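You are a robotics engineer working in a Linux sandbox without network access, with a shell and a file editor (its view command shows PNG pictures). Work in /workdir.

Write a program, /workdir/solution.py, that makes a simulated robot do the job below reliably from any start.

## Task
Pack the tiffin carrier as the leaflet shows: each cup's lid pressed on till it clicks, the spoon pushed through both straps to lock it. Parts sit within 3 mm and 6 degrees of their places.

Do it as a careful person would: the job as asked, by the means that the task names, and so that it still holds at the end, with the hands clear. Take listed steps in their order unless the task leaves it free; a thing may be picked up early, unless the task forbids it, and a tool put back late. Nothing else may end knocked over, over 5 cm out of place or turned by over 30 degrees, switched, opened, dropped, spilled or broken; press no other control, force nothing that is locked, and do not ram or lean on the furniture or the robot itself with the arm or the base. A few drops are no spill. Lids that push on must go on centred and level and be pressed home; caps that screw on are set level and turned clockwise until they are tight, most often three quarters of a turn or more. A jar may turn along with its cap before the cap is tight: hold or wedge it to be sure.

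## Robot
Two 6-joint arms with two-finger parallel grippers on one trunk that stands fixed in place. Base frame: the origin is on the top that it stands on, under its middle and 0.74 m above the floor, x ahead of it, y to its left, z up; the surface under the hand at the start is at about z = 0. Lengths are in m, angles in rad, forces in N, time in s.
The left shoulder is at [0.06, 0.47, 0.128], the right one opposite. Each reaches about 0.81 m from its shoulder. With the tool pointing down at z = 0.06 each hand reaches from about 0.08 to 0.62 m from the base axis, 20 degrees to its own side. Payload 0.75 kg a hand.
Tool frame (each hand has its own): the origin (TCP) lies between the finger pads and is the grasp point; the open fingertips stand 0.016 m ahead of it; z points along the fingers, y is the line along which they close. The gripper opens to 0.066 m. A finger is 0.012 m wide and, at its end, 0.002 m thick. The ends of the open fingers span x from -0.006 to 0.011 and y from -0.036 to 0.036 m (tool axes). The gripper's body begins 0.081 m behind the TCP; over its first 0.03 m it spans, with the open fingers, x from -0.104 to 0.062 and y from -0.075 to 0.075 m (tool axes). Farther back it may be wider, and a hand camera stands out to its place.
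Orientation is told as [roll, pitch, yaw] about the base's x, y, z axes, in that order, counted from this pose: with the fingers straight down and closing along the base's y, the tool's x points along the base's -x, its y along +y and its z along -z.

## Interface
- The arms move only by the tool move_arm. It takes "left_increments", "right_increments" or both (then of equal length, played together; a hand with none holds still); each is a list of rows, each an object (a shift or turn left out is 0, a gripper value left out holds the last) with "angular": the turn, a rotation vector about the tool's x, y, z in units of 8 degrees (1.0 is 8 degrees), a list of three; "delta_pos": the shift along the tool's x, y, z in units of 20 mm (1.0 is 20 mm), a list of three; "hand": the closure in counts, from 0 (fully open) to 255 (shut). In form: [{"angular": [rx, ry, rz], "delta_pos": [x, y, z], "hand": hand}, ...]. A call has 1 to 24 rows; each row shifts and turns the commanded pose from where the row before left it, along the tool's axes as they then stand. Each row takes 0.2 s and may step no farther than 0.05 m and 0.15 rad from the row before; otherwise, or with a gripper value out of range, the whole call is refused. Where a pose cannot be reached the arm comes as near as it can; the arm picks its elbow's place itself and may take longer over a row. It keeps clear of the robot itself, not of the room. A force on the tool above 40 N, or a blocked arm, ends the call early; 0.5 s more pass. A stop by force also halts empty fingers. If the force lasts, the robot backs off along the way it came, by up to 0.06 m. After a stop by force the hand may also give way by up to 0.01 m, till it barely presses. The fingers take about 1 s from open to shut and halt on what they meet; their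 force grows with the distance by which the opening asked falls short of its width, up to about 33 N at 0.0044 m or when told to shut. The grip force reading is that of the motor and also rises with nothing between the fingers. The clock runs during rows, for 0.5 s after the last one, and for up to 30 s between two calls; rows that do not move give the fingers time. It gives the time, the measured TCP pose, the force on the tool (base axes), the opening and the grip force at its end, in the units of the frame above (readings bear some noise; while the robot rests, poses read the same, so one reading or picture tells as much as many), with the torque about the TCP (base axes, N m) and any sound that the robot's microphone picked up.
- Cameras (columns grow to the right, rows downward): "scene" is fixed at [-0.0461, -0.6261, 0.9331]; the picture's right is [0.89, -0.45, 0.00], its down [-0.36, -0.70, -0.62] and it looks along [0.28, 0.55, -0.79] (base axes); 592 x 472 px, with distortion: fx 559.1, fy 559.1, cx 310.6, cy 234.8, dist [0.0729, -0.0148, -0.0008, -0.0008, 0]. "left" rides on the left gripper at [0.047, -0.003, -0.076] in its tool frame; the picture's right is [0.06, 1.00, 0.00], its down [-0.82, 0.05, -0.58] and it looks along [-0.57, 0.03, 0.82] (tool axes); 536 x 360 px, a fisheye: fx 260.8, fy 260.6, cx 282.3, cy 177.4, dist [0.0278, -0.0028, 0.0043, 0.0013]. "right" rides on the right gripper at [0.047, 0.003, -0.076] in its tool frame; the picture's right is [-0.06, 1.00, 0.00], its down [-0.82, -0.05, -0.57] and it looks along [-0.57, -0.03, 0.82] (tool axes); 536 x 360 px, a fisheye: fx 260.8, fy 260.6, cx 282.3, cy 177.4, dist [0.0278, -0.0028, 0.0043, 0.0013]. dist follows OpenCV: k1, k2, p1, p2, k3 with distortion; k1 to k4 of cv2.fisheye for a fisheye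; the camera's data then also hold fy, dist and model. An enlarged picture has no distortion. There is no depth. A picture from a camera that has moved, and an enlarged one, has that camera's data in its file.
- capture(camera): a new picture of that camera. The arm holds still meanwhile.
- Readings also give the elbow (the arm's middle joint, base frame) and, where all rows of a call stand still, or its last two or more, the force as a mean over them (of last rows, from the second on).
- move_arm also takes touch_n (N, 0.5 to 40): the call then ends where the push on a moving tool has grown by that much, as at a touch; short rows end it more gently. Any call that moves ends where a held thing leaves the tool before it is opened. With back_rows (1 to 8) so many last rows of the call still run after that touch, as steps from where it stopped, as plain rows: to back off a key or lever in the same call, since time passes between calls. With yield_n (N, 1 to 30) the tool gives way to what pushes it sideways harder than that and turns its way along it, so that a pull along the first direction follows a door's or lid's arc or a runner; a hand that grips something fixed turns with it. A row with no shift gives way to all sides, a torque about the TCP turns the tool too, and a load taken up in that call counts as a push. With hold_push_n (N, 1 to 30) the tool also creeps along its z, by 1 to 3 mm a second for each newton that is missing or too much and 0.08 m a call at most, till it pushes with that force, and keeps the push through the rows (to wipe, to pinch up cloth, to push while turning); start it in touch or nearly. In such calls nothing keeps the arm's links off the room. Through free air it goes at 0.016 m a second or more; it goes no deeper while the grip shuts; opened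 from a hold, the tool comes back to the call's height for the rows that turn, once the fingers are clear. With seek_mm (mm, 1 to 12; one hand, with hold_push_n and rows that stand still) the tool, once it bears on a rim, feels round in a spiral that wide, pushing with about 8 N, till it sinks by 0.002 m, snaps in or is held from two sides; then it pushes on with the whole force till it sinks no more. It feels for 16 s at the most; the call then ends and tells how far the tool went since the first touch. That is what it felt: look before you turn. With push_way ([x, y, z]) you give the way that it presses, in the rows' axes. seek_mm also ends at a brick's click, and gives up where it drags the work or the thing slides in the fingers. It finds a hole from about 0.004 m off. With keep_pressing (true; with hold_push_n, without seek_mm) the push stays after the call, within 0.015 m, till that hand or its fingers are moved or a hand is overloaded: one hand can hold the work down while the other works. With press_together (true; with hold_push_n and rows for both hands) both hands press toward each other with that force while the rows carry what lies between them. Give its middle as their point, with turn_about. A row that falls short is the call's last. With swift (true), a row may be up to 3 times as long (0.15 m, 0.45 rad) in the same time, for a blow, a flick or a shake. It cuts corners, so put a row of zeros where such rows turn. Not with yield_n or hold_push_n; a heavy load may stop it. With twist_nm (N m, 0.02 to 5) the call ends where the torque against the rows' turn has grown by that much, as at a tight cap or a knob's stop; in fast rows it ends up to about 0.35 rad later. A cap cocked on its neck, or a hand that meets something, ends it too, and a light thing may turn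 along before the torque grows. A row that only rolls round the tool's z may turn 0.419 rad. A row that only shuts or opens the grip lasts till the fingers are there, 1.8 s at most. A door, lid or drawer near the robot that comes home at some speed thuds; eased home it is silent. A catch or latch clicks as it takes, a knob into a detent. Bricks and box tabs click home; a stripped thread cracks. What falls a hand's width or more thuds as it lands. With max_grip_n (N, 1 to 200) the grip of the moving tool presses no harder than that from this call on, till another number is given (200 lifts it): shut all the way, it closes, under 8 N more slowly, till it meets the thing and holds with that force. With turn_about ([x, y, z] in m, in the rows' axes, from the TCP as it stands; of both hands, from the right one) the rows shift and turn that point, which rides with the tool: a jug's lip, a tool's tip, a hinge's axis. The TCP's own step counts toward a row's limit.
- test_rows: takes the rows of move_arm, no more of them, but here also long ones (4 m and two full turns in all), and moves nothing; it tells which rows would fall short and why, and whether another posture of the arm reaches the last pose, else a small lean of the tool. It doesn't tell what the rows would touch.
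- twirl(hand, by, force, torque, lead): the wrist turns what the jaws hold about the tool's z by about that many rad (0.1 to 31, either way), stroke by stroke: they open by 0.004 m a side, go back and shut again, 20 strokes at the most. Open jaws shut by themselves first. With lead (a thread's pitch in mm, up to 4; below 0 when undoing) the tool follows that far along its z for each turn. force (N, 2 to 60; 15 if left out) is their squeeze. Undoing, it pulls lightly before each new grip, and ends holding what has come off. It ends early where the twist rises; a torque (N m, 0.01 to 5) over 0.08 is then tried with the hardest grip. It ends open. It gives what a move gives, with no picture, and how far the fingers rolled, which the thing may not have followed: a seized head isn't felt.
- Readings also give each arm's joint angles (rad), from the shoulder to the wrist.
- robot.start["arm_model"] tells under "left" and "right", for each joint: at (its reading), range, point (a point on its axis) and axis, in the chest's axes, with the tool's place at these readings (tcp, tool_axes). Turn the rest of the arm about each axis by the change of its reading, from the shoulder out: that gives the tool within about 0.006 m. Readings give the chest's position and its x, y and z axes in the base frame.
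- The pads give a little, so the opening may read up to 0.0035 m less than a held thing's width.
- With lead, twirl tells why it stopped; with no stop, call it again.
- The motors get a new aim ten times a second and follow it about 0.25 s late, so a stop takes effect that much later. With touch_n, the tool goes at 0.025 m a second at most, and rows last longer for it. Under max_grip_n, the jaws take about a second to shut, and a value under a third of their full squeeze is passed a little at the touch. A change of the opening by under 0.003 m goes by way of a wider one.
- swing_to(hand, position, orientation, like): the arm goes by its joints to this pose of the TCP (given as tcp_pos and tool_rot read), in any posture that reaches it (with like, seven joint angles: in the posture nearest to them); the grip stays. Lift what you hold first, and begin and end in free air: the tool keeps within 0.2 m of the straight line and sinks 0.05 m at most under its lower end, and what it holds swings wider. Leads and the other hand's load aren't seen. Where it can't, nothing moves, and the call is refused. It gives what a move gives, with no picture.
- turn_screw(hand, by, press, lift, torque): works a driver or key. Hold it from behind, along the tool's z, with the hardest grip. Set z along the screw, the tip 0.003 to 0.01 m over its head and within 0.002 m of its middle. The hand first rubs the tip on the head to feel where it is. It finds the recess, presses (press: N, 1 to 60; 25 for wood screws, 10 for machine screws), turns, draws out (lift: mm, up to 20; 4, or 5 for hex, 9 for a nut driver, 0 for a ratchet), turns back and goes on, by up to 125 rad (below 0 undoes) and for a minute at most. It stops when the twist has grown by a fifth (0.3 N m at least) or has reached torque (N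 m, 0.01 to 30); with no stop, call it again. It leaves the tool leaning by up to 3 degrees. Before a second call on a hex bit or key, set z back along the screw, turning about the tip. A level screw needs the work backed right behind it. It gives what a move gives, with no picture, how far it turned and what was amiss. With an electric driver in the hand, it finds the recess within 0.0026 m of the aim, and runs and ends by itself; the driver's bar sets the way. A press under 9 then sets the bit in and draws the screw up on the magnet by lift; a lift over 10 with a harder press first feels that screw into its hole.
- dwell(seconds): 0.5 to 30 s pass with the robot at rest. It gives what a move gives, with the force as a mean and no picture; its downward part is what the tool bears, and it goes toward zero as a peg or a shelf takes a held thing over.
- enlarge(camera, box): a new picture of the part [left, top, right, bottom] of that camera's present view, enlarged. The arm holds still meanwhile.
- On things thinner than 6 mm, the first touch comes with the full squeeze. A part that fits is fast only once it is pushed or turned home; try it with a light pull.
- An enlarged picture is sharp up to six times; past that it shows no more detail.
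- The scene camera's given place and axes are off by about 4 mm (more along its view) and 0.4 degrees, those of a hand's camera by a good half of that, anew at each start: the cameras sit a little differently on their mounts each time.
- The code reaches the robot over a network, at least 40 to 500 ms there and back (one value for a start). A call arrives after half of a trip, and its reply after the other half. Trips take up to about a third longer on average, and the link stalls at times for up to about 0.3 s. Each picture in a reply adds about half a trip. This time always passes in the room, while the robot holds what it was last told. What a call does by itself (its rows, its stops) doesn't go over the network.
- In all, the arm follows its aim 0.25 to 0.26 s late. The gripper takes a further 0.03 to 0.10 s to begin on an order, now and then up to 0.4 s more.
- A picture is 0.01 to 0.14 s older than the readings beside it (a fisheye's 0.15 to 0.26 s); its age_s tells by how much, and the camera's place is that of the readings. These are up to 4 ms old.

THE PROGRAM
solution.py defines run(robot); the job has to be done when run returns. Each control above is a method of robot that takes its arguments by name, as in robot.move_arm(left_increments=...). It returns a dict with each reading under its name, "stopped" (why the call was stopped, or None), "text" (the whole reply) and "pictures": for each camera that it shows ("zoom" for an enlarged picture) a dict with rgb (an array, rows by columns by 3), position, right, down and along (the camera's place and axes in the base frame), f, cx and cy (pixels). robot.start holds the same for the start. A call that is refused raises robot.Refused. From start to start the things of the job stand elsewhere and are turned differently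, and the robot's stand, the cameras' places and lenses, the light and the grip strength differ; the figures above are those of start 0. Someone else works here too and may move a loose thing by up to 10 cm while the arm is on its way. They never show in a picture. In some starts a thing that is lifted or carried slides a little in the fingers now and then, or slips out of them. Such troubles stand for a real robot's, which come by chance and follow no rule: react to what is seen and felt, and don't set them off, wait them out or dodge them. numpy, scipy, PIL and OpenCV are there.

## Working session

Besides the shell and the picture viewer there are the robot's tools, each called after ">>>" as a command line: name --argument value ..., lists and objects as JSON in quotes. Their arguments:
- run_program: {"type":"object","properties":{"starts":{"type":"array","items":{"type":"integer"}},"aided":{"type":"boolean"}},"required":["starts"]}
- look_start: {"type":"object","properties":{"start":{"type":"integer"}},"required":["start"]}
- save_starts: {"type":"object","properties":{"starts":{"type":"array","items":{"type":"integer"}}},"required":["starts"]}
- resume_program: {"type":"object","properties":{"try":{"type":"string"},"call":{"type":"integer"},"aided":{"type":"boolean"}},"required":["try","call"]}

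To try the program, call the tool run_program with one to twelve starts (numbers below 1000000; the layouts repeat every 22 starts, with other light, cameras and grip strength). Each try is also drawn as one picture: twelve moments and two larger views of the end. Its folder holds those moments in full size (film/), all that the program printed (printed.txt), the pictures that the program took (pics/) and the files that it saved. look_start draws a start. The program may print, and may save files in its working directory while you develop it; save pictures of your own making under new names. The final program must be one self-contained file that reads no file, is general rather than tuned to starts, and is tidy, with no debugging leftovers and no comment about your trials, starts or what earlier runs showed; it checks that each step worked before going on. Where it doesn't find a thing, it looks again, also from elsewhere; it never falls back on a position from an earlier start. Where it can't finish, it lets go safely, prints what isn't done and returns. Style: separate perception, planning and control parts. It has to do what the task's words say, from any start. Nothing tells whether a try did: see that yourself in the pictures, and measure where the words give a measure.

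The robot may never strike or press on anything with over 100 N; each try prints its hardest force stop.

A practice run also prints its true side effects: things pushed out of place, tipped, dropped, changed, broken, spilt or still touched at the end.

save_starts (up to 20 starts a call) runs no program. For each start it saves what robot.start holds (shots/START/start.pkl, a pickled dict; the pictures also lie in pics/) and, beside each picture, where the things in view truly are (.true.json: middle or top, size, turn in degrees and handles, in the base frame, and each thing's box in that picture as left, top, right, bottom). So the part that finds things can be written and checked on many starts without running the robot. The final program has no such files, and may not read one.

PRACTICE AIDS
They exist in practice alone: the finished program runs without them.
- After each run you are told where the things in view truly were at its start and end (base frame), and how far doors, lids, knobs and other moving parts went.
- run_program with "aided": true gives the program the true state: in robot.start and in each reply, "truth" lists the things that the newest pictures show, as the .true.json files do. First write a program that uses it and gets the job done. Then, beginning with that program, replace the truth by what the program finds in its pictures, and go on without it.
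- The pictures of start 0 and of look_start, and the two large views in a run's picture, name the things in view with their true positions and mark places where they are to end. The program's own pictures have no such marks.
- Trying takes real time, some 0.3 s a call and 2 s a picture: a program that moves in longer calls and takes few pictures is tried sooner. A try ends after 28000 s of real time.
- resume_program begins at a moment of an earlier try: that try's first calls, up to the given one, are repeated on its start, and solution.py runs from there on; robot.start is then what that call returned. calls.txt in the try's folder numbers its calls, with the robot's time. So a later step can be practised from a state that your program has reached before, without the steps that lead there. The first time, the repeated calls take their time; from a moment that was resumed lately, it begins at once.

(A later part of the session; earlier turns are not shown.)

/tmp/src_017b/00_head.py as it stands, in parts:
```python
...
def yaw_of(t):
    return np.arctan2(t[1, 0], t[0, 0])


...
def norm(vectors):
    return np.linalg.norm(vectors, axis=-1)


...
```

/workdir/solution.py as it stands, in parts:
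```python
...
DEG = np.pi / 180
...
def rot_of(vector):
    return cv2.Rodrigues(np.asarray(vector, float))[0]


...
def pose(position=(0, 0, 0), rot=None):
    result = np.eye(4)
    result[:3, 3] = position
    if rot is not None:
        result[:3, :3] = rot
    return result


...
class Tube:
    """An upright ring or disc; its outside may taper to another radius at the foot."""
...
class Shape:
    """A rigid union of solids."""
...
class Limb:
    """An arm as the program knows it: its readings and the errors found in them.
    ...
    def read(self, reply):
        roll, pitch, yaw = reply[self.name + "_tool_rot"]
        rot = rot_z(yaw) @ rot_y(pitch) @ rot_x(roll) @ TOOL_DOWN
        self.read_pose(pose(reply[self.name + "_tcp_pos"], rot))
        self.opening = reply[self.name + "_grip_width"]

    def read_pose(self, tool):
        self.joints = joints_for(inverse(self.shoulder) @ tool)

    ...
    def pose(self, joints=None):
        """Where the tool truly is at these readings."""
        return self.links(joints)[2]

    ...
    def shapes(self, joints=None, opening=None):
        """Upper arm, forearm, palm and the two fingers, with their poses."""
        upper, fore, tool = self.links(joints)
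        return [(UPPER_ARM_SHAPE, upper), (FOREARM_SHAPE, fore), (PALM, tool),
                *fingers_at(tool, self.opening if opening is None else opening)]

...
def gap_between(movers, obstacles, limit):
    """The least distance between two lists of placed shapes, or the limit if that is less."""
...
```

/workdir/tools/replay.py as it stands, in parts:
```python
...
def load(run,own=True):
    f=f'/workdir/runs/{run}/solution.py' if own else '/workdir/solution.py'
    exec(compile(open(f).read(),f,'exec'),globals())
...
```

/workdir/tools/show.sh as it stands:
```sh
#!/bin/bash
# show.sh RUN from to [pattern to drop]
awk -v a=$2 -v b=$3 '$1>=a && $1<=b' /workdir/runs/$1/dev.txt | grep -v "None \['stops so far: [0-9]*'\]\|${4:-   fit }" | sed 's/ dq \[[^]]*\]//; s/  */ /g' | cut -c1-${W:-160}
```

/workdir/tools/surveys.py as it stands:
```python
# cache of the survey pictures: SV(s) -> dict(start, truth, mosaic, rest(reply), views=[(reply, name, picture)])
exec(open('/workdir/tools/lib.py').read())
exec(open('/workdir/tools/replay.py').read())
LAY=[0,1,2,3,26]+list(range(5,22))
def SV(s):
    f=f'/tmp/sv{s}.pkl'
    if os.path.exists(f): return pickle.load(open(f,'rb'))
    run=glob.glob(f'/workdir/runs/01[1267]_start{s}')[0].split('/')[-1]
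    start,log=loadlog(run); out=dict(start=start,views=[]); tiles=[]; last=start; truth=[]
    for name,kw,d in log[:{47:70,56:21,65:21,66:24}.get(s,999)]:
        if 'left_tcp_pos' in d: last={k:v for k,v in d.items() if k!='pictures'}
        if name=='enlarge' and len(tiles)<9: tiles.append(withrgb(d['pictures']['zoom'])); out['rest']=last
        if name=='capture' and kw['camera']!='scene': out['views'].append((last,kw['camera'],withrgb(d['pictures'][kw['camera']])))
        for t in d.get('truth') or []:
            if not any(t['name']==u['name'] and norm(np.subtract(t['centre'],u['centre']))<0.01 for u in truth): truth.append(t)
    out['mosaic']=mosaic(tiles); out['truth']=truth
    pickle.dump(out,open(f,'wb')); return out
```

```bash
cd /workdir && export OMP_NUM_THREADS=1 && cat > exp/r1.py <<'EOF'
exec(open('/workdir/solution.py').read())
for run,y0 in (('018_start79',-.522),('018_start83',-.522),('018_start85',-.522)):
    start,log=pickle.load(open(f'/workdir/runs/{run}/log.pkl','rb'))
    L=Limb('right',start); rod=[(Shape(Tube(0,6,0,204)),pose([.216,y0,0]))]; best=[]
    T=L.pose()
    for i,(n,kw,d) in enumerate(log):
        for r in kw.get('right_increments',[]):
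            T=T@pose(np.array(r.get('delta_pos',[0,0,0]))*.02,rot_of(np.array(r.get('angular',[0,0,0]))*8*DEG)); L.read_pose(T)
            g=[gap_between([s],rod,.2) for s in L.shapes()]; best.append((round(min(g)*1e3),int(np.argmin(g)),i+1))
        if 'right_tcp_pos' in d: L.read(d); T=L.pose()
    print(run,start['right_joint angles'],sorted(best)[:5])
EOF
python3 exp/r1.py
```

```text
018_start79 [-0.002, -0.061, 0.0, 1.506, 0.002, 1.707, -0.003] [(64, 0, 751), (65, 0, 751), (69, 0, 874), (70, 0, 751), (70, 0, 874)]
018_start83 [0.295, -0.211, 0.0, 1.667, 0.0, 1.696, 0.291] [(57, 0, 810), (57, 0, 810), (61, 0, 810), (63, 0, 726), (64, 0, 810)]
018_start85 [-0.003, -0.068, 0.0, 1.581, 0.0, 1.637, -0.003] [(58, 0, 967), (61, 0, 967), (63, 0, 967), (67, 0, 967), (69, 0, 720)]
```

```bash
cd /workdir && cat > tools/acc.py <<'EOF'
# per run: truth offsets of parts relative to their supports at the last moment they were listed
import pickle,sys,re,numpy as np
for run in sys.argv[1:]:
    start,log=pickle.load(open(f'/workdir/runs/{run}/log.pkl','rb'))
    last={}
    for i,(_,_,d) in enumerate(log):
        T=d.get('truth') or []; fr=[t for t in T if t['name']=='tiffin frame']
        if not fr: continue
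        f=np.array(fr[0]['centre'])*1e3; a=np.radians(fr[0]['yaw'])
        ins=[(t,np.array(t['centre'])*1e3) for t in T]; ins=[(t,c) for t,c in ins if np.hypot(*(c-f)[:2])<45]
        for lev,z in ((1,92),(2,148)):
            tier=[c for t,c in ins if 'tier' in t['name'] and abs(c[2]-z)<5]
            lids=[(t,c) for t,c in ins if 'lid' in t['name'] and abs(c[2]-z-12)<6]
            if tier and len(lids)==3:
                last[lev]=(i,sorted((round((np.degrees(np.arctan2(*(c-tier[0])[1::-1])-a))%360),round(np.hypot(*(c-tier[0])[:2]),1),round(c[2]-z),t['tilt']) for t,c in lids))
    print(run,str(last).replace('np.float64',''))
    L=open(f'/workdir/runs/{run}/dev.txt').read().split('\n'); out=[]; at=None
    for l in L+['== plan']:
        if '  AT' in l: at=l
        if '== plan' in l:
            if at and 'RELAY' not in plan:
                v=np.array(re.findall(r'\[([^]]*)\]',at)[0].split(),float); out.append('%s %.1f'%(at.split('AT ')[1][:3],np.hypot(*v[:2])))
            plan=l; at=None
    print('   ',' '.join(out))
EOF
python3 tools/acc.py $(ls runs | grep 018_)
```

```text
018_start70 {1: (926, [(33, (33.5), 12, 0), (147, (33.3), 12, 0), (269, (31.3), 12, 0)])}
    ric 1.3 emp 0.6 pic 0.2 pic 1.3 pic 1.2 lid 0.4 lid 1.2 lid 1.5 emp 0.4 chu 0.2 chu 0.8 chu 0.9 lid 0.6 lid 0.6 lid 1.6 cov 1.0 spo 0.9
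018_start75 {1: (970, [(32, (31.4), 12, 0), (154, (31.3), 12, 0), (273, (33.0), 12, 0)])}
    ric 0.7 emp 0.6 pic 0.4 pic 1.3 pic 0.7 lid 1.2 lid 0.3 lid 1.2 emp 1.1 chu 0.8 chu 1.2 chu 0.4 lid 0.8 lid 1.1 lid 2.9 lid 2.6 lid 2.8 lid 1.7 cov 0.3 spo 0.3
018_start79 {1: (971, [(29, (33.1), 12, 0), (150, (32.4), 12, 0), (271, (33.1), 12, 0)])}
    ric 0.9 emp 0.7 pic 0.5 pic 1.0 pic 0.6 lid 0.3 lid 0.6 lid 0.6 emp 1.2 chu 0.4 chu 1.0 chu 0.3 lid 0.5 lid 0.6 lid 1.6 cov 0.7 spo 0.1
018_start80 {}
    ric 2.4 emp 0.4 pic 0.4 pic 1.2 pic 0.7 lid 0.4 lid 0.1 lid 2.8 lid 0.7 emp 0.3 chu 0.3 chu 0.8 chu 0.9 lid 0.5 lid 0.4 lid 0.9 cov 0.2
018_start83 {1: (1213, [(27, (31.9), 12, 0), (150, (30.9), 12, 0), (270, (34.1), 12, 0)])}
    ric 1.2 emp 0.8 pic 1.5 pic 1.6 pic 1.1 lid 1.0 lid 3.5 lid 2.0 lid 0.7 emp 0.6 chu 0.3 chu 0.5 chu 0.4 lid 0.5 lid 0.7 lid 1.2 cov 0.4 spo 0.8
018_start85 {1: (1114, [(91, (33.6), 12, 0), (211, (33.0), 12, 0), (333, (31.9), 12, 0)])}
    ric 2.4 ric 1.0 emp 0.9 pic 1.1 pic 0.8 pic 0.2 lid 0.4 lid 0.2 lid 1.2 emp 0.3 chu 1.9 chu 0.8 chu 0.7 lid 0.6 lid 0.8 lid 0.6 cov 0.4 spo 0.6
```

```bash
cd /workdir && grep 'plan lid' runs/018_start75/dev.txt | tail -4 | cut -c1-100; n=$(grep 'plan lid' runs/018_start75/dev.txt | tail -3 | head -1 | awk '{print $1}'); tools/show.sh 018_start75 $((n-16)) $((n+26)) 'fit\|see frame\|see .* cup\|see rice'
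```

```text
725  1145 == plan lid at [ 142. -174.] by left cost 2.7/1.9 w 12 lean -28 cpu 0
768  1212 == plan lid at [411. 217.] by left cost 1.1/0.0 w 12 lean 0 cpu 0
789  1247 == plan lid at [410. 218.] by left cost 1.1/0.0 w 12 lean 0 cpu 0
807  1273 == plan lid at [409. 218.] by left cost 0.9/0.0 w 12 lean 0 cpu 0
753 1193 see lid True n 120 44 q l91/l91/s84/s86 sur 0 0 [-0. 0. 0.] [-0. 0.1 -0. ] err [-5. -7.2 -1. ] tilt 0.1/4
753 1193 see lid True n 130 114 q l75/l77/s78/s76 sur 1 1 [ 0. -0. -0.] [-0. 0. -0.2] err [-7.5 -8.5 56. ] tilt 0.1/0
753 1193 see empty tier True n 382 603 q l81/l81/s75/s76 sur 0 1 [-0. 0. 0.] [-0. 0. 0.] err [-5.5 -6.8 0.5] yaw -0.0 tilt 0.2/0
753 1193 see lid True n 27 98 q l100/l100/s78/s78 sur 0 1 [ 0. -0. 0.] [-0. 0. -0.1] err [-5.8 -4.8 55.7] tilt 0.1/0
753 1193 AT lid True [0.1 0.7 8.5] [-0. 0. -0.] 
754 1196 mv l [410 219 179] miss [ 0.5 -1.4 1.1] F [5.7, -5.0, 3.3]
756 1196 see lid True n 120 44 q l81/l83/s82/s82 sur 0 3 [0. 0.1 0. ] [-0. 0.1 -0. ] err [-5.6 -6.8 -0.2] tilt 0.0/4
756 1196 see lid True n 135 114 q l82/l77/s75/s75 sur 1 1 [-0. 0. -0.] [-0. -0. 0.1] err [-7.5 -8.4 56. ] tilt 0.1/0
756 1196 see empty tier True n 327 556 q l72/l73/s74/s76 sur 0 1 [-0. -0. 0.] [-0. 0. 0.] err [-5.5 -6.7 0.5] yaw 0.0 tilt 0.2/0
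756 1196 see lid True n 33 87 q l100/l100/s78/s77 sur 0 0 [ 0. -0.1 -0. ] [-0. 0. -0.1] err [-5.9 -4.9 55.7] tilt 0.1/0
756 1196 AT lid True [ 1.9 -1.7 1.2] [-0. -0.1 0. ] 
757 1200 mv l [410 219 178] miss [-0.8 -1.4 0.9] F [-2.0, -0.3, 0.2]
758 1201 !! move_arm None ['heard: snap']
758 1201 press [-0. -0. -4.] off [-0.4 -1.9 0. -8.2 0.9 -4.2] F [1.6, -3.8, 8.5]
761 1202 see lid True n 162 51 q l81/l81/s41/s63 sur 0 15 [0.6 0.3 0.2] [-0.5 -0.4 -0.9] err [-4.5 -6.6 -0.7] tilt 0.7/1
761 1202 see lid True n 135 114 q l70/l82/s75/s75 sur 2 1 [ 0. 0.1 -0.1] [-0. -0. 0.2] err [-7.5 -8.3 55.9] tilt 0.1/0
761 1202 see empty tier True n 265 533 q l81/l83/s75/s78 sur 0 1 [0. 0. 0.] [-0. 0. 0.] err [-5.5 -6.7 0.5] yaw 0.0 tilt 0.2/0
761 1202 see lid True n 37 84 q l96/l96/s75/s75 sur 0 0 [ 0. -0. -0.] [-0. 0. -0.1] err [-5.8 -4.8 55.7] tilt 0.1/0
761 1202 AT lid True [ 1.3 1.1 -0.3] [ 0.1 -0.8 -0. ] 
762 1205 mv l [408 219 177] miss [-0.9 -0.3 -0.1] F [1.1, -3.9, 0.7]
763 1207 press [-0. -0. -2.] off [ 0.2 -0.5 -0.3 0.3 -2.7 -3.7] F [5.0, -7.7, 11.4]
765 1209 grip 20.0 -> 19.5 0.0
766 1212 mv l [408 218 223] miss [-0.8 -0.1 0.2] F [-0.2, -1.5, -0.6]
768 1212 see lid True n 180 164 q l76/l79/s64/s63 sur 5 3 [ 0.3 -2.6 -1. ] [-0.2 0.7 1.2] err [-4.8 -6.6 -0.6] tilt 0.4/0
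768 1212 see lid True n 64 114 q l88/l91/s76/s75 sur 2 2 [ 0.1 -0.3 -0. ] [-0. 0. -0.] err [-7.4 -8.9 55.9] tilt 0.1/0
768 1212 see empty tier True n 441 731 q l73/l73/s76/s72 sur 1 0 [-0. -0. 0.] [ 0. 0. -0.] err [-5.5 -7. 0.5] yaw 0.0 tilt 0.2/0
768 1212 see lid True n 106 q s81/s80 sur 1 [0.1 0.2 0. ] [-0. 0. -0.1] err [-5.8 -4.9 55.7] tilt 0.1/0
768 1212 AT lid True [ 2.8 0.7 -1.3] [-0.5 -0.3 0. ] 
768 1212 == plan lid at [411. 217.] by left cost 1.1/0.0 w 12 lean 0 cpu 0
771 1223 mv l [409 214 252] miss [ 0. -0.3 2.1] F [3.5, -4.2, 3.9]
772 1225 grip 66.0 -> 65.6 0.0
773 1225 see lid True n 123 q l94/l94 sur 2 [ 0.2 0.1 -0.1] [ 0. 0. -0.] err [-5.2 -7. 0.3] tilt 0.1/0
774 1228 mv l [410 214 203] miss [ 0.4 -0.5 -0.1] F [1.5, -0.7, -2.1]
775 1228 see lid True n 169 q l70/l70 sur 2 [ 0.1 0. -0.1] [ 0. -0. -0.] err [-5.2 -7. 0.2] tilt 0.1/0
776 1231 mv l [410 214 180] miss [ 0.4 -0.4 1.3] F [-0.5, 1.1, -0.6]
777 1233 mv l [409 214 176] miss [-0.1 -0.2 0.3] F [2.4, -1.6, -0.6]
778 1234 grip 0.0 -> 12.5 20.7
780 1234 see lid True n 140 80 q l91/l91/s70/s69 sur 1 1 [1.3 1.1 0.7] [ 0.8 -1.5 -2. ] err [-4.9 -6.3 1.1] tilt 1.5/0
780 1234 see lid True n 58 114 q l81/l83/s78/s77 sur 2 1 [ 0.1 -0. -0. ] [-0. -0. 0.1] err [-7.3 -8.9 55.8] tilt 0.1/0
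780 1234 see empty tier True n 366 614 q l81/l85/s74/s74 sur 1 1 [0. 0.1 0. ] [-0. 0. 0.] err [-5.4 -6.8 0.5] yaw 0.0 tilt 0.2/0
780 1234 see lid True n 107 q s79/s79 sur 1 [-0. 0. 0.] [-0. 0. -0.1] err [-5.7 -4.8 55.7] tilt 0.1/0
780 1234 AT lid True [2.8 0.7 0.6] [1.2 0.6 0. ] 
781 1238 mv l [408 216 177] miss [-0.8 -0.9 0.6] F [0.3, 1.5, 0.2]
782 1239 mv l [408 216 177] miss [-0.5 -1.1 0.6] F [-4.2, 2.7, -0.3]
783 1241 mv l [408 216 177] miss [-0. -0.7 0.8] F [-6.2, 4.9, -0.5]
784 1242 press [-0. -0. -2.] off [ 0.5 -1.2 0.4 -2.7 -5.5 -1. ] F [3.2, -3.3, 4.9]
786 1244 grip 20.0 -> 20.5 0.1
787 1247 mv l [409 215 221] miss [-0. -0.2 -0.8] F [2.0, -0.3, -1.0]
789 1247 see lid True n 163 177 q l80/l85/s73/s72 sur 7 2 [-1. -1.1 -1.4] [-0.5 0.4 -0.6] err [-5.8 -7. -0.5] tilt 0.6/0
789 1247 see lid True n 58 114 q l86/l86/s78/s78 sur 1 1 [-0. -0.1 -0. ] [-0. -0. 0.3] err [-7.2 -8.8 55.8] tilt 0.1/0
789 1247 see empty tier True n 561 817 q l79/l79/s76/s75 sur 0 0 [0. 0. 0.] [-0. 0. 0.] err [-5.3 -6.7 0.5] yaw 0.1 tilt 0.1/0
789 1247 see lid True n 60 107 q l83/l85/s84/s83 sur 2 1 [-0.2 -0. 0. ] [-0. 0. -1.] err [-5.8 -4.8 55.7] tilt 0.1/0
789 1247 AT lid True [ 2.6 -0.3 -1. ] [-0.1 -0.7 0. ] 
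789 1247 == plan lid at [410. 218.] by left cost 1.1/0.0 w 12 lean 0 cpu 0
791 1252 mv l [408 215 247] miss [-0.7 -0. 1. ] F [0.6, 0.5, -0.6]
792 1254 grip 66.0 -> 65.3 0.1
793 1254 see lid True n 126 q l90/l88 sur 2 [ 0.2 0.1 -0.1] [ 0. -0. 0.] err [-5.8 -7. 0.2] tilt 0.1/0
794 1257 mv l [411 215 203] miss [1.4 0.3 0.1] F [2.5, -0.9, 0.2]
```

```bash
cd /workdir && grep -H '!!' runs/*/dev.txt | grep -v "None \['stops so far: [0-9]*'\]" | grep -v "heard: snap" | grep -v 'out of reach' | cut -c1-190 | head -20; echo; for r in runs/01[3-8]*; do echo -n "$(basename $r): "; python3 - $r <<'EOF'
import sys,re,numpy as np
L=open(sys.argv[1]+'/dev.txt').read().split('\n'); held=None; out=[]; first=False
for l in L:
    if '== plan' in l: kind=l.split('plan ')[1].split(' at')[0]
    if 'grip 0.0' in l: held=kind; first=True
    elif '  grip' in l: held=None
    elif held and 'see '+held in l:
        v=[np.array(x.split(),float) for x in re.findall(r'\[([^]]*)\]',l)[:2]]
        if not first and (np.linalg.norm(v[0])>3.5 or np.linalg.norm(v[1][:2])>4): out.append('%s:%s %.0f/%.0f'%(l.split()[0],held[:3],np.linalg.norm(v[0]),np.linalg.norm(v[1][:2])))
        first=False
print(out)
EOF
done
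```

```text
runs/013_start17/dev.txt: 37    71   !! move_arm stopped in row 6 (left hand): the held thing left the tool; the commanded pose is now the measured one ['heard: thud', 'stopped in row 6 (lef
runs/013_start3/dev.txt:355   440   !! move_arm stopped in row 18 (right hand): the held thing left the tool; the commanded pose is now the measured one ['stopped in row 18 (right hand): the
runs/018_start80/dev.txt: 21    40   !! move_arm stopped in row 15 (right hand): the arm was blocked; the commanded pose is now the measured one ['stops so far: 1', 'stopped in row 15 (right
runs/018_start80/dev.txt:911  1148   !! move_arm None ['heard: thud', 'stops so far: 1']

013_start0: []
013_start12: []
013_start17: []
013_start3: []
014_start17: []
015_start17: ['67:ric 11/8', '91:ric 10/7']
015_start3: ['102:ric 17/12']
016_start44: []
016_start45: []
016_start51: []
016_start57: []
016_start61: []
016_start62: []
016_start63: []
016_start64: []
017_start47: ['74:ric 6/3', '76:ric 5/2']
017_start56: []
017_start65: ['61:ric 7/4']
017_start66: []
018_start70: ['239:pic 3/5', '812:cov 4/6']
018_start75: ['42:ric 4/2', '68:ric 4/2', '367:lid 9/30', '450:lid 2/4', '845:cov 19/25']
018_start79: []
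018_start80: ['147:emp 8/6', '174:emp 6/5', '180:emp 4/3']
018_start83: ['1088:cov 5/6']
018_start85: ['140:emp 4/1', '520:lid 1/7']
```

```bash
cd /workdir && tools/show.sh 013_start17 32 38; echo; tools/show.sh 013_start3 350 356; echo;  tools/show.sh 018_start75 362 374 'fit\|see frame\|see .* cup\|see .* tier'; echo; tools/show.sh 018_start75 839 852 'fit\|see frame\|see .* cup\|see .* tier\|see lid'
```

```text
 32 61 see left rice tier True n 200 q 86 sur 2 [-0.6 0.8 2.8] [ 0.8 -0.5 0.1] err [-1.9 0.9 0.7] yaw 1.3 tilt 11.4/12
 32 61 see left rice tier True n 200 q 86 sur 2 [-0.6 0.8 2.8] [ 0.8 -0.5 0.1] err [-1.9 0.9 0.7] yaw 1.3 tilt 11.4/12
 33 63 mv l [ 95 132 119] miss [-0.2 -0.5 -2.8] F [-0.5, -1.4, -8.2]
 34 68 mv l [321 69 308] miss [-0.6 -1. -2.2] F [0.3, -0.8, -4.4]
 36 68 see left rice tier True n 195 q 81 sur 0 [-0.2 0. 0.5] [ 0.1 0.1 -0. ] err [-7.2 4.4 3.3] yaw 2.0 tilt 11.1/12
 36 68 see left rice tier True n 195 q 81 sur 0 [-0.2 0. 0.5] [ 0.1 0.1 -0. ] err [-7.2 4.4 3.3] yaw 2.0 tilt 11.1/12
 36 68 see scene frame True n 477 q 80/80 sur 0 [-0. -0.1 0. ] [-0. -0. -0.] err [-2.2 -2.4 -0.3] yaw 0.0 tilt 0.0/0
 36 68 see scene rice tier True n 212 q 83/80 sur 9 [ 5.5 -3.2 -2.5] [ 0.4 -0. 1.5] err [-2.6 1.8 0.7] yaw 3.5 tilt 11.1/12
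 36 68 AT rice tier True [ 0.4 8.3 222.3] [10.7 -2.9 3.8] 
 37 71 !! move_arm stopped in row 6 (left hand): the held thing left the tool; the commanded pose is now the measured one ['heard: thud', 'stopped in row 6 (lef
 37 71 ** SETBACK the arm stopped: stopped in row 6 (left hand): the held thing left the tool; the commanded pose is now the measured one
 38 72 grip 0.0 -> 0.0 17.8
 38 72 ** SETBACK it has slipped out of the fingers

350 431 mv r [543 4 27] miss [-0.9 -1.3 -5. ] F [20.7, 12.5, -3.5]
351 432 mv r [544 5 29] miss [ 0.3 -0.3 -0.4] F [0.9, 1.6, -2.3]
352 433 grip 0.0 -> 11.9 32.7
353 436 mv r [544 4 71] miss [0.2 0.1 2.5] F [-11.0, -6.4, -2.8]
354 436 see right spoon True n 74 q 82/78 sur 2 [-0.5 -0.7 2.8] [ 0.8 -0.7 -0.3] err [ 8.2 -2.6 3. ] yaw -0.2 tilt 1.3/2
355 440 !! move_arm stopped in row 18 (right hand): the held thing left the tool; the commanded pose is now the measured one ['stopped in row 18 (right hand): t
355 440 ** SETBACK the arm stopped: stopped in row 18 (right hand): the held thing left the tool; the commanded pose is now the measured one
356 441 grip 0.0 -> 0.0 25.7
356 441 ** SETBACK it has slipped out of the fingers

362 601 mv l [413 167 144] miss [ 0.1 -0.5 2. ] F [7.1, -5.4, 4.8]
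364 601 see lid True n 113 80 q l83/l87/s85/s88 sur 3 2 [ 0.1 0. -0. ] [ 0.1 -0.2 0.1] err [-5.4 -7.2 1. ] tilt 0.3/2
364 601 see lid True n 211 104 q l73/l73/s79/s83 sur 2 1 [ 0. -0.1 -0.1] [-0. -0. 0.] err [-5.1 -7.4 -0. ] tilt 0.4/0
364 601 AT lid True [ 0.6 -0.1 22.3] [ 0.1 -0.2 -0. ] 
365 605 mv l [413 169 130] miss [-0.1 0.9 0.3] F [0.7, 0.1, 0.3]
367 605 see lid True n 87 67 q l84/s85 sur 0 0 [-3. -8.1 2.8] [-28.6 10.4 -2.4] err [-5.2 -7.4 -0.4] tilt 30.4/30
367 605 see lid True n 179 104 q l70/l70/s76/s78 sur 2 2 [ 0. -0.1 -0. ] [-0. -0. -0.4] err [-5.9 -6.7 -0.1] tilt 0.4/0
367 605 AT lid True [ 6.3 -4.6 11.2] [-14.9 -26.6 3.6] 
368 612 mv l [411 163 139] miss [-0.3 0.1 -1.7] F [-1.8, 2.9, -3.6]
370 612 see lid True n 78 47 q l83/l82/s89/s87 sur 2 6 [0.3 1. 0.5] [0.2 0.1 0.7] err [-5.2 -7.1 -0.7] tilt 0.5/1
370 612 see lid True n 125 104 q l75/l76/s76/s79 sur 2 1 [ 0. -0.1 -0. ] [-0. 0. 0.1] err [-5.8 -6.8 -0.1] tilt 0.4/0
370 612 AT lid True [-0.4 -1.3 18.8] [-0.6 0.2 -0. ] 
371 615 mv l [412 162 137] miss [ 0.7 -0. 8.8] F [12.2, -12.2, 14.1]
373 615 see lid True n 78 45 q l88/l92/s87/s96 sur 6 4 [-0.1 0.3 0.3] [0.6 0.3 0.6] err [-4.9 -7. -0.4] tilt 0.4/1
373 615 see lid True n 135 104 q l78/l79/s77/s76 sur 1 2 [ 0. -0. -0.] [-0. 0. 0.1] err [-5.7 -6.8 -0.1] tilt 0.4/0
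373 615 AT lid True [ 0.8 -0. 17.1] [ 0.3 -0.1 -0. ] 
374 618 mv l [411 162 139] miss [-0.5 0. -0.7] F [0.2, -0.4, -1.1]

839 1330 mv l [ 86 619 149] miss [ 0.4 0.3 -0.5] F [1.8, 2.6, -2.9]
840 1330 see cover False n 272 q l30/l29/l32 sur 3 [0. 0. 0.] [0. 0. 0.] err [ -6.5 -15.3 -1. ] yaw -4.4 tilt 0.2/29
843 1342 mv l [385 191 279] miss [ 0.4 -1.4 -0.5] F [3.2, -4.5, 0.7]
845 1342 see cover True n 281 289 q l64/s55 sur 0 0 [ -4.9 -17.8 2.7] [-24.2 4.7 3.4] err [-7.7 -7.5 1.5] yaw 0.9 tilt 25.1/26
845 1342 AT cover True [20.3 -5.8 58.4] [ -4.7 -24.5 3.4] 
846 1348 mv l [384 190 262] miss [-0.8 0.5 -1.4] F [-2.6, 5.1, -5.9]
848 1348 see cover True n 286 198 q l65/l66/s69/s76 sur 1 8 [ 0.6 -0.4 -0.4] [-0.4 -0. -0.3] err [-7.1 -7.7 -0.6] yaw 0.9 tilt 0.7/2
848 1348 AT cover True [ 0.2 -1.8 37. ] [-0.4 -0.4 -0.1] 
849 1351 mv l [385 189 250] miss [-0.1 -0.1 -0.8] F [0.5, 0.2, -3.0]
851 1351 see cover True n 286 201 q l67/l70/s67/s73 sur 9 6 [ 0.5 0.2 -0.3] [-0.2 0.8 -0.5] err [-6.1 -7. -0.7] yaw 0.4 tilt 1.4/2
851 1351 AT cover True [ 0.5 -1.1 25. ] [-1.1 -0.6 -0.6] 
852 1354 mv l [384 189 251] miss [0.3 0.2 0.1] F [-0.5, 3.2, -3.8]
```

```bash
cd /workdir && tools/show.sh 018_start75 375 432 'fit\|see ' | cut -c1-110
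```

```text
376 618 AT lid True [ 0.6 -1.5 19.2] [-0.5 0. -0. ] 
377 621 mv l [411 162 137] miss [ 0.3 -0.1 8.9] F [1.6, -2.5, 9.2]
379 621 AT lid True [ 1. -0.6 16.9] [ 0.2 -0. -0. ] 
380 624 mv l [411 163 138] miss [ 0.1 0.7 -2.3] F [-6.0, 5.5, -4.8]
382 624 AT lid True [-0.2 -0.7 17.8] [-0.1 0.6 -0. ] 
383 628 mv l [411 162 136] miss [-0. -0.2 8.5] F [4.2, -3.6, 9.4]
385 628 AT lid True [ 1.2 -0.6 16.2] [ 0.6 -0.3 -0. ] 
386 631 mv l [410 161 136] miss [-1. -0.9 -3.8] F [9.8, -11.6, 5.4]
388 631 AT lid True [ 1.3 -2. 16.2] [-0.3 0.3 -0. ] 
389 634 mv l [411 163 141] miss [0.2 0.3 0.9] F [5.5, -4.5, 3.1]
390 636 mv l [412 165 126] miss [ 1.1 2.9 -1.5] F [-4.4, 7.1, -4.5]
392 636 AT lid True [-2. 0.5 6.3] [-0. 0.3 -0. ] 
393 639 mv l [413 164 128] miss [ 1.2 1.4 -0.1] F [8.7, -6.4, 2.0]
394 640 mv l [412 164 128] miss [0.5 1.3 0. ] F [-5.2, 8.3, -4.2]
395 642 mv l [413 164 128] miss [1.2 1.4 0.3] F [6.0, -0.9, 2.8]
396 643 mv l [412 162 130] miss [0.6 0. 2. ] F [6.0, -5.3, 4.9]
397 645 mv l [413 164 122] miss [1.3 1.6 2.5] F [7.4, -4.4, 5.1]
399 645 AT lid True [ 1.4 -1.9 2.5] [0.7 0. 0. ] 
400 648 mv l [413 163 122] miss [-1.3 -1.9 1.7] F [-6.0, 5.7, -1.9]
401 650 mv l [413 163 122] miss [-1.4 -1.9 1.7] F [-6.4, 5.5, -3.3]
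402 651 mv l [413 163 122] miss [-1.4 -1.8 1.7] F [-7.0, 4.4, -2.4]
403 652 mv l [413 163 122] miss [-1.4 -1.9 1.7] F [0.5, -1.3, 3.3]
404 654 mv l [413 163 122] miss [-1.4 -1.8 1.7] F [-0.1, 0.5, 0.8]
405 655 press [-0. -0. -4.] off [-1.3 -2. 1. -6.4 -1.3 2.7] F [8.6, -8.3, 15.6]
406 657 press [-0. -0. -7.] off [-1.3 -2. 0.6 -7.2 -3.1 2.3] F [4.7, -4.9, 17.1]
407 658 press [ -0. -0. -11.] off [ -1.4 -2.2 0.5 -10. -1.8 4.3] F [-4.4, 4.7, 15.5]
408 660 !! move_arm None ['heard: snap']
408 660 press [ -0. -0. -15.] off [ -1.6 -2.3 -0.2 -13.6 -0.1 6.3] F [7.3, -6.4, 26.7]
411 661 AT lid True [-1.3 2.3 0. ] [-0.5 -0.8 0. ] 
412 664 mv l [411 162 121] miss [1.4 1.9 1. ] F [-3.7, 7.1, -4.5]
413 665 mv l [411 162 121] miss [1.2 1.6 0.9] F [-2.4, 4.5, -3.3]
414 667 mv l [410 162 121] miss [0.6 1.5 0.8] F [-9.3, 11.2, -6.6]
415 668 mv l [410 162 121] miss [0.6 1.4 0.8] F [4.2, -2.6, 5.0]
416 670 mv l [410 162 121] miss [0.7 1.2 0.8] F [5.2, -2.4, 4.7]
417 671 press [-0. -0. -2.] off [ 0.9 0.9 0.7 -0.9 -3.4 6.5] F [2.0, 0.3, 11.8]
419 673 grip 20.0 -> 19.5 0.1
420 676 mv l [411 160 163] miss [ 0.4 -1.9 -2.2] F [10.3, -9.9, 4.7]
422 676 AT lid True [-0.2 -0.2 -0.2] [-1.3 -0.5 0. ] 
422 676 == plan lid at [324. -67.] by left cost 2.4/1.0 w 12 lean -15 cpu 0
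423 681 mv l [408 159 220] miss [-1.5 0.1 -3.3] F [-8.6, 10.1, -9.3]
426 687 mv l [319 -60 246] miss [-0.8 -1.5 -3.6] F [-1.6, 2.5, -3.2]
428 691 mv l [322 -66 94] miss [-1.5 0.6 -3.4] F [-6.6, 12.8, -6.3]
429 693 grip 66.0 -> 65.9 0.0
431 696 mv l [324 -66 50] miss [-0.3 0.7 -4.6] F [5.3, -9.6, -1.2]
```

```bash
cd /workdir && export OMP_NUM_THREADS=1 && python3 - <<'EOF'
exec(open('/workdir/tools/surveys.py').read())
d=SV(11); im=d['mosaic']['rgb']; print(im.shape)
cv2.imwrite('/tmp/a.png',cv2.resize(im,None,fx=.6,fy=.6,interpolation=cv2.INTER_AREA)[...,::-1])
w=pickle.load(open('/tmp/world11.pkl','rb'))
for k,T in w['things']: print(k,(T[:2,3]*1e3).round(),round(yaw_of(T)/DEG),end='; ')
print([ (t['name'],t['centre'],t['yaw'],t.get('size')) for t in d['truth'] if 'leaf' in t['name'] or 'pickle' in t['name']])
EOF
```

```text
(1267, 1572, 3)
pickle cup [695.  28.] 0; pickle cup [245. 161.] 0; pickle cup [266. 308.] 0; lid [240. -24.] 0; lid [ 445. -112.] 0; chutney cup [106.  31.] 0; lid [ 173. -107.] 0; lid [ 309. -155.] 0; lid [360. 102.] 0; chutney cup [251.  59.] 0; lid [368.  16.] 0; chutney cup [184. 304.] 0; rice tier [260. 453.] -2; empty tier [432. 514.] 81; spoon [511.   3.] -91; leaflet [565. 295.] 3; cover [318. 719.] 81; rack [ 225. -321.] 0; frame [429. 279.] 20; [('pickle cup', [0.263, 0.308, 0.016], -65.0, [0.054, 0.054, 0.032]), ('pickle cup', [0.242, 0.159, 0.016], -145.0, [0.054, 0.054, 0.032]), ('pickle cup', [0.692, 0.025, 0.016], -35.0, [0.054, 0.054, 0.032])]
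```

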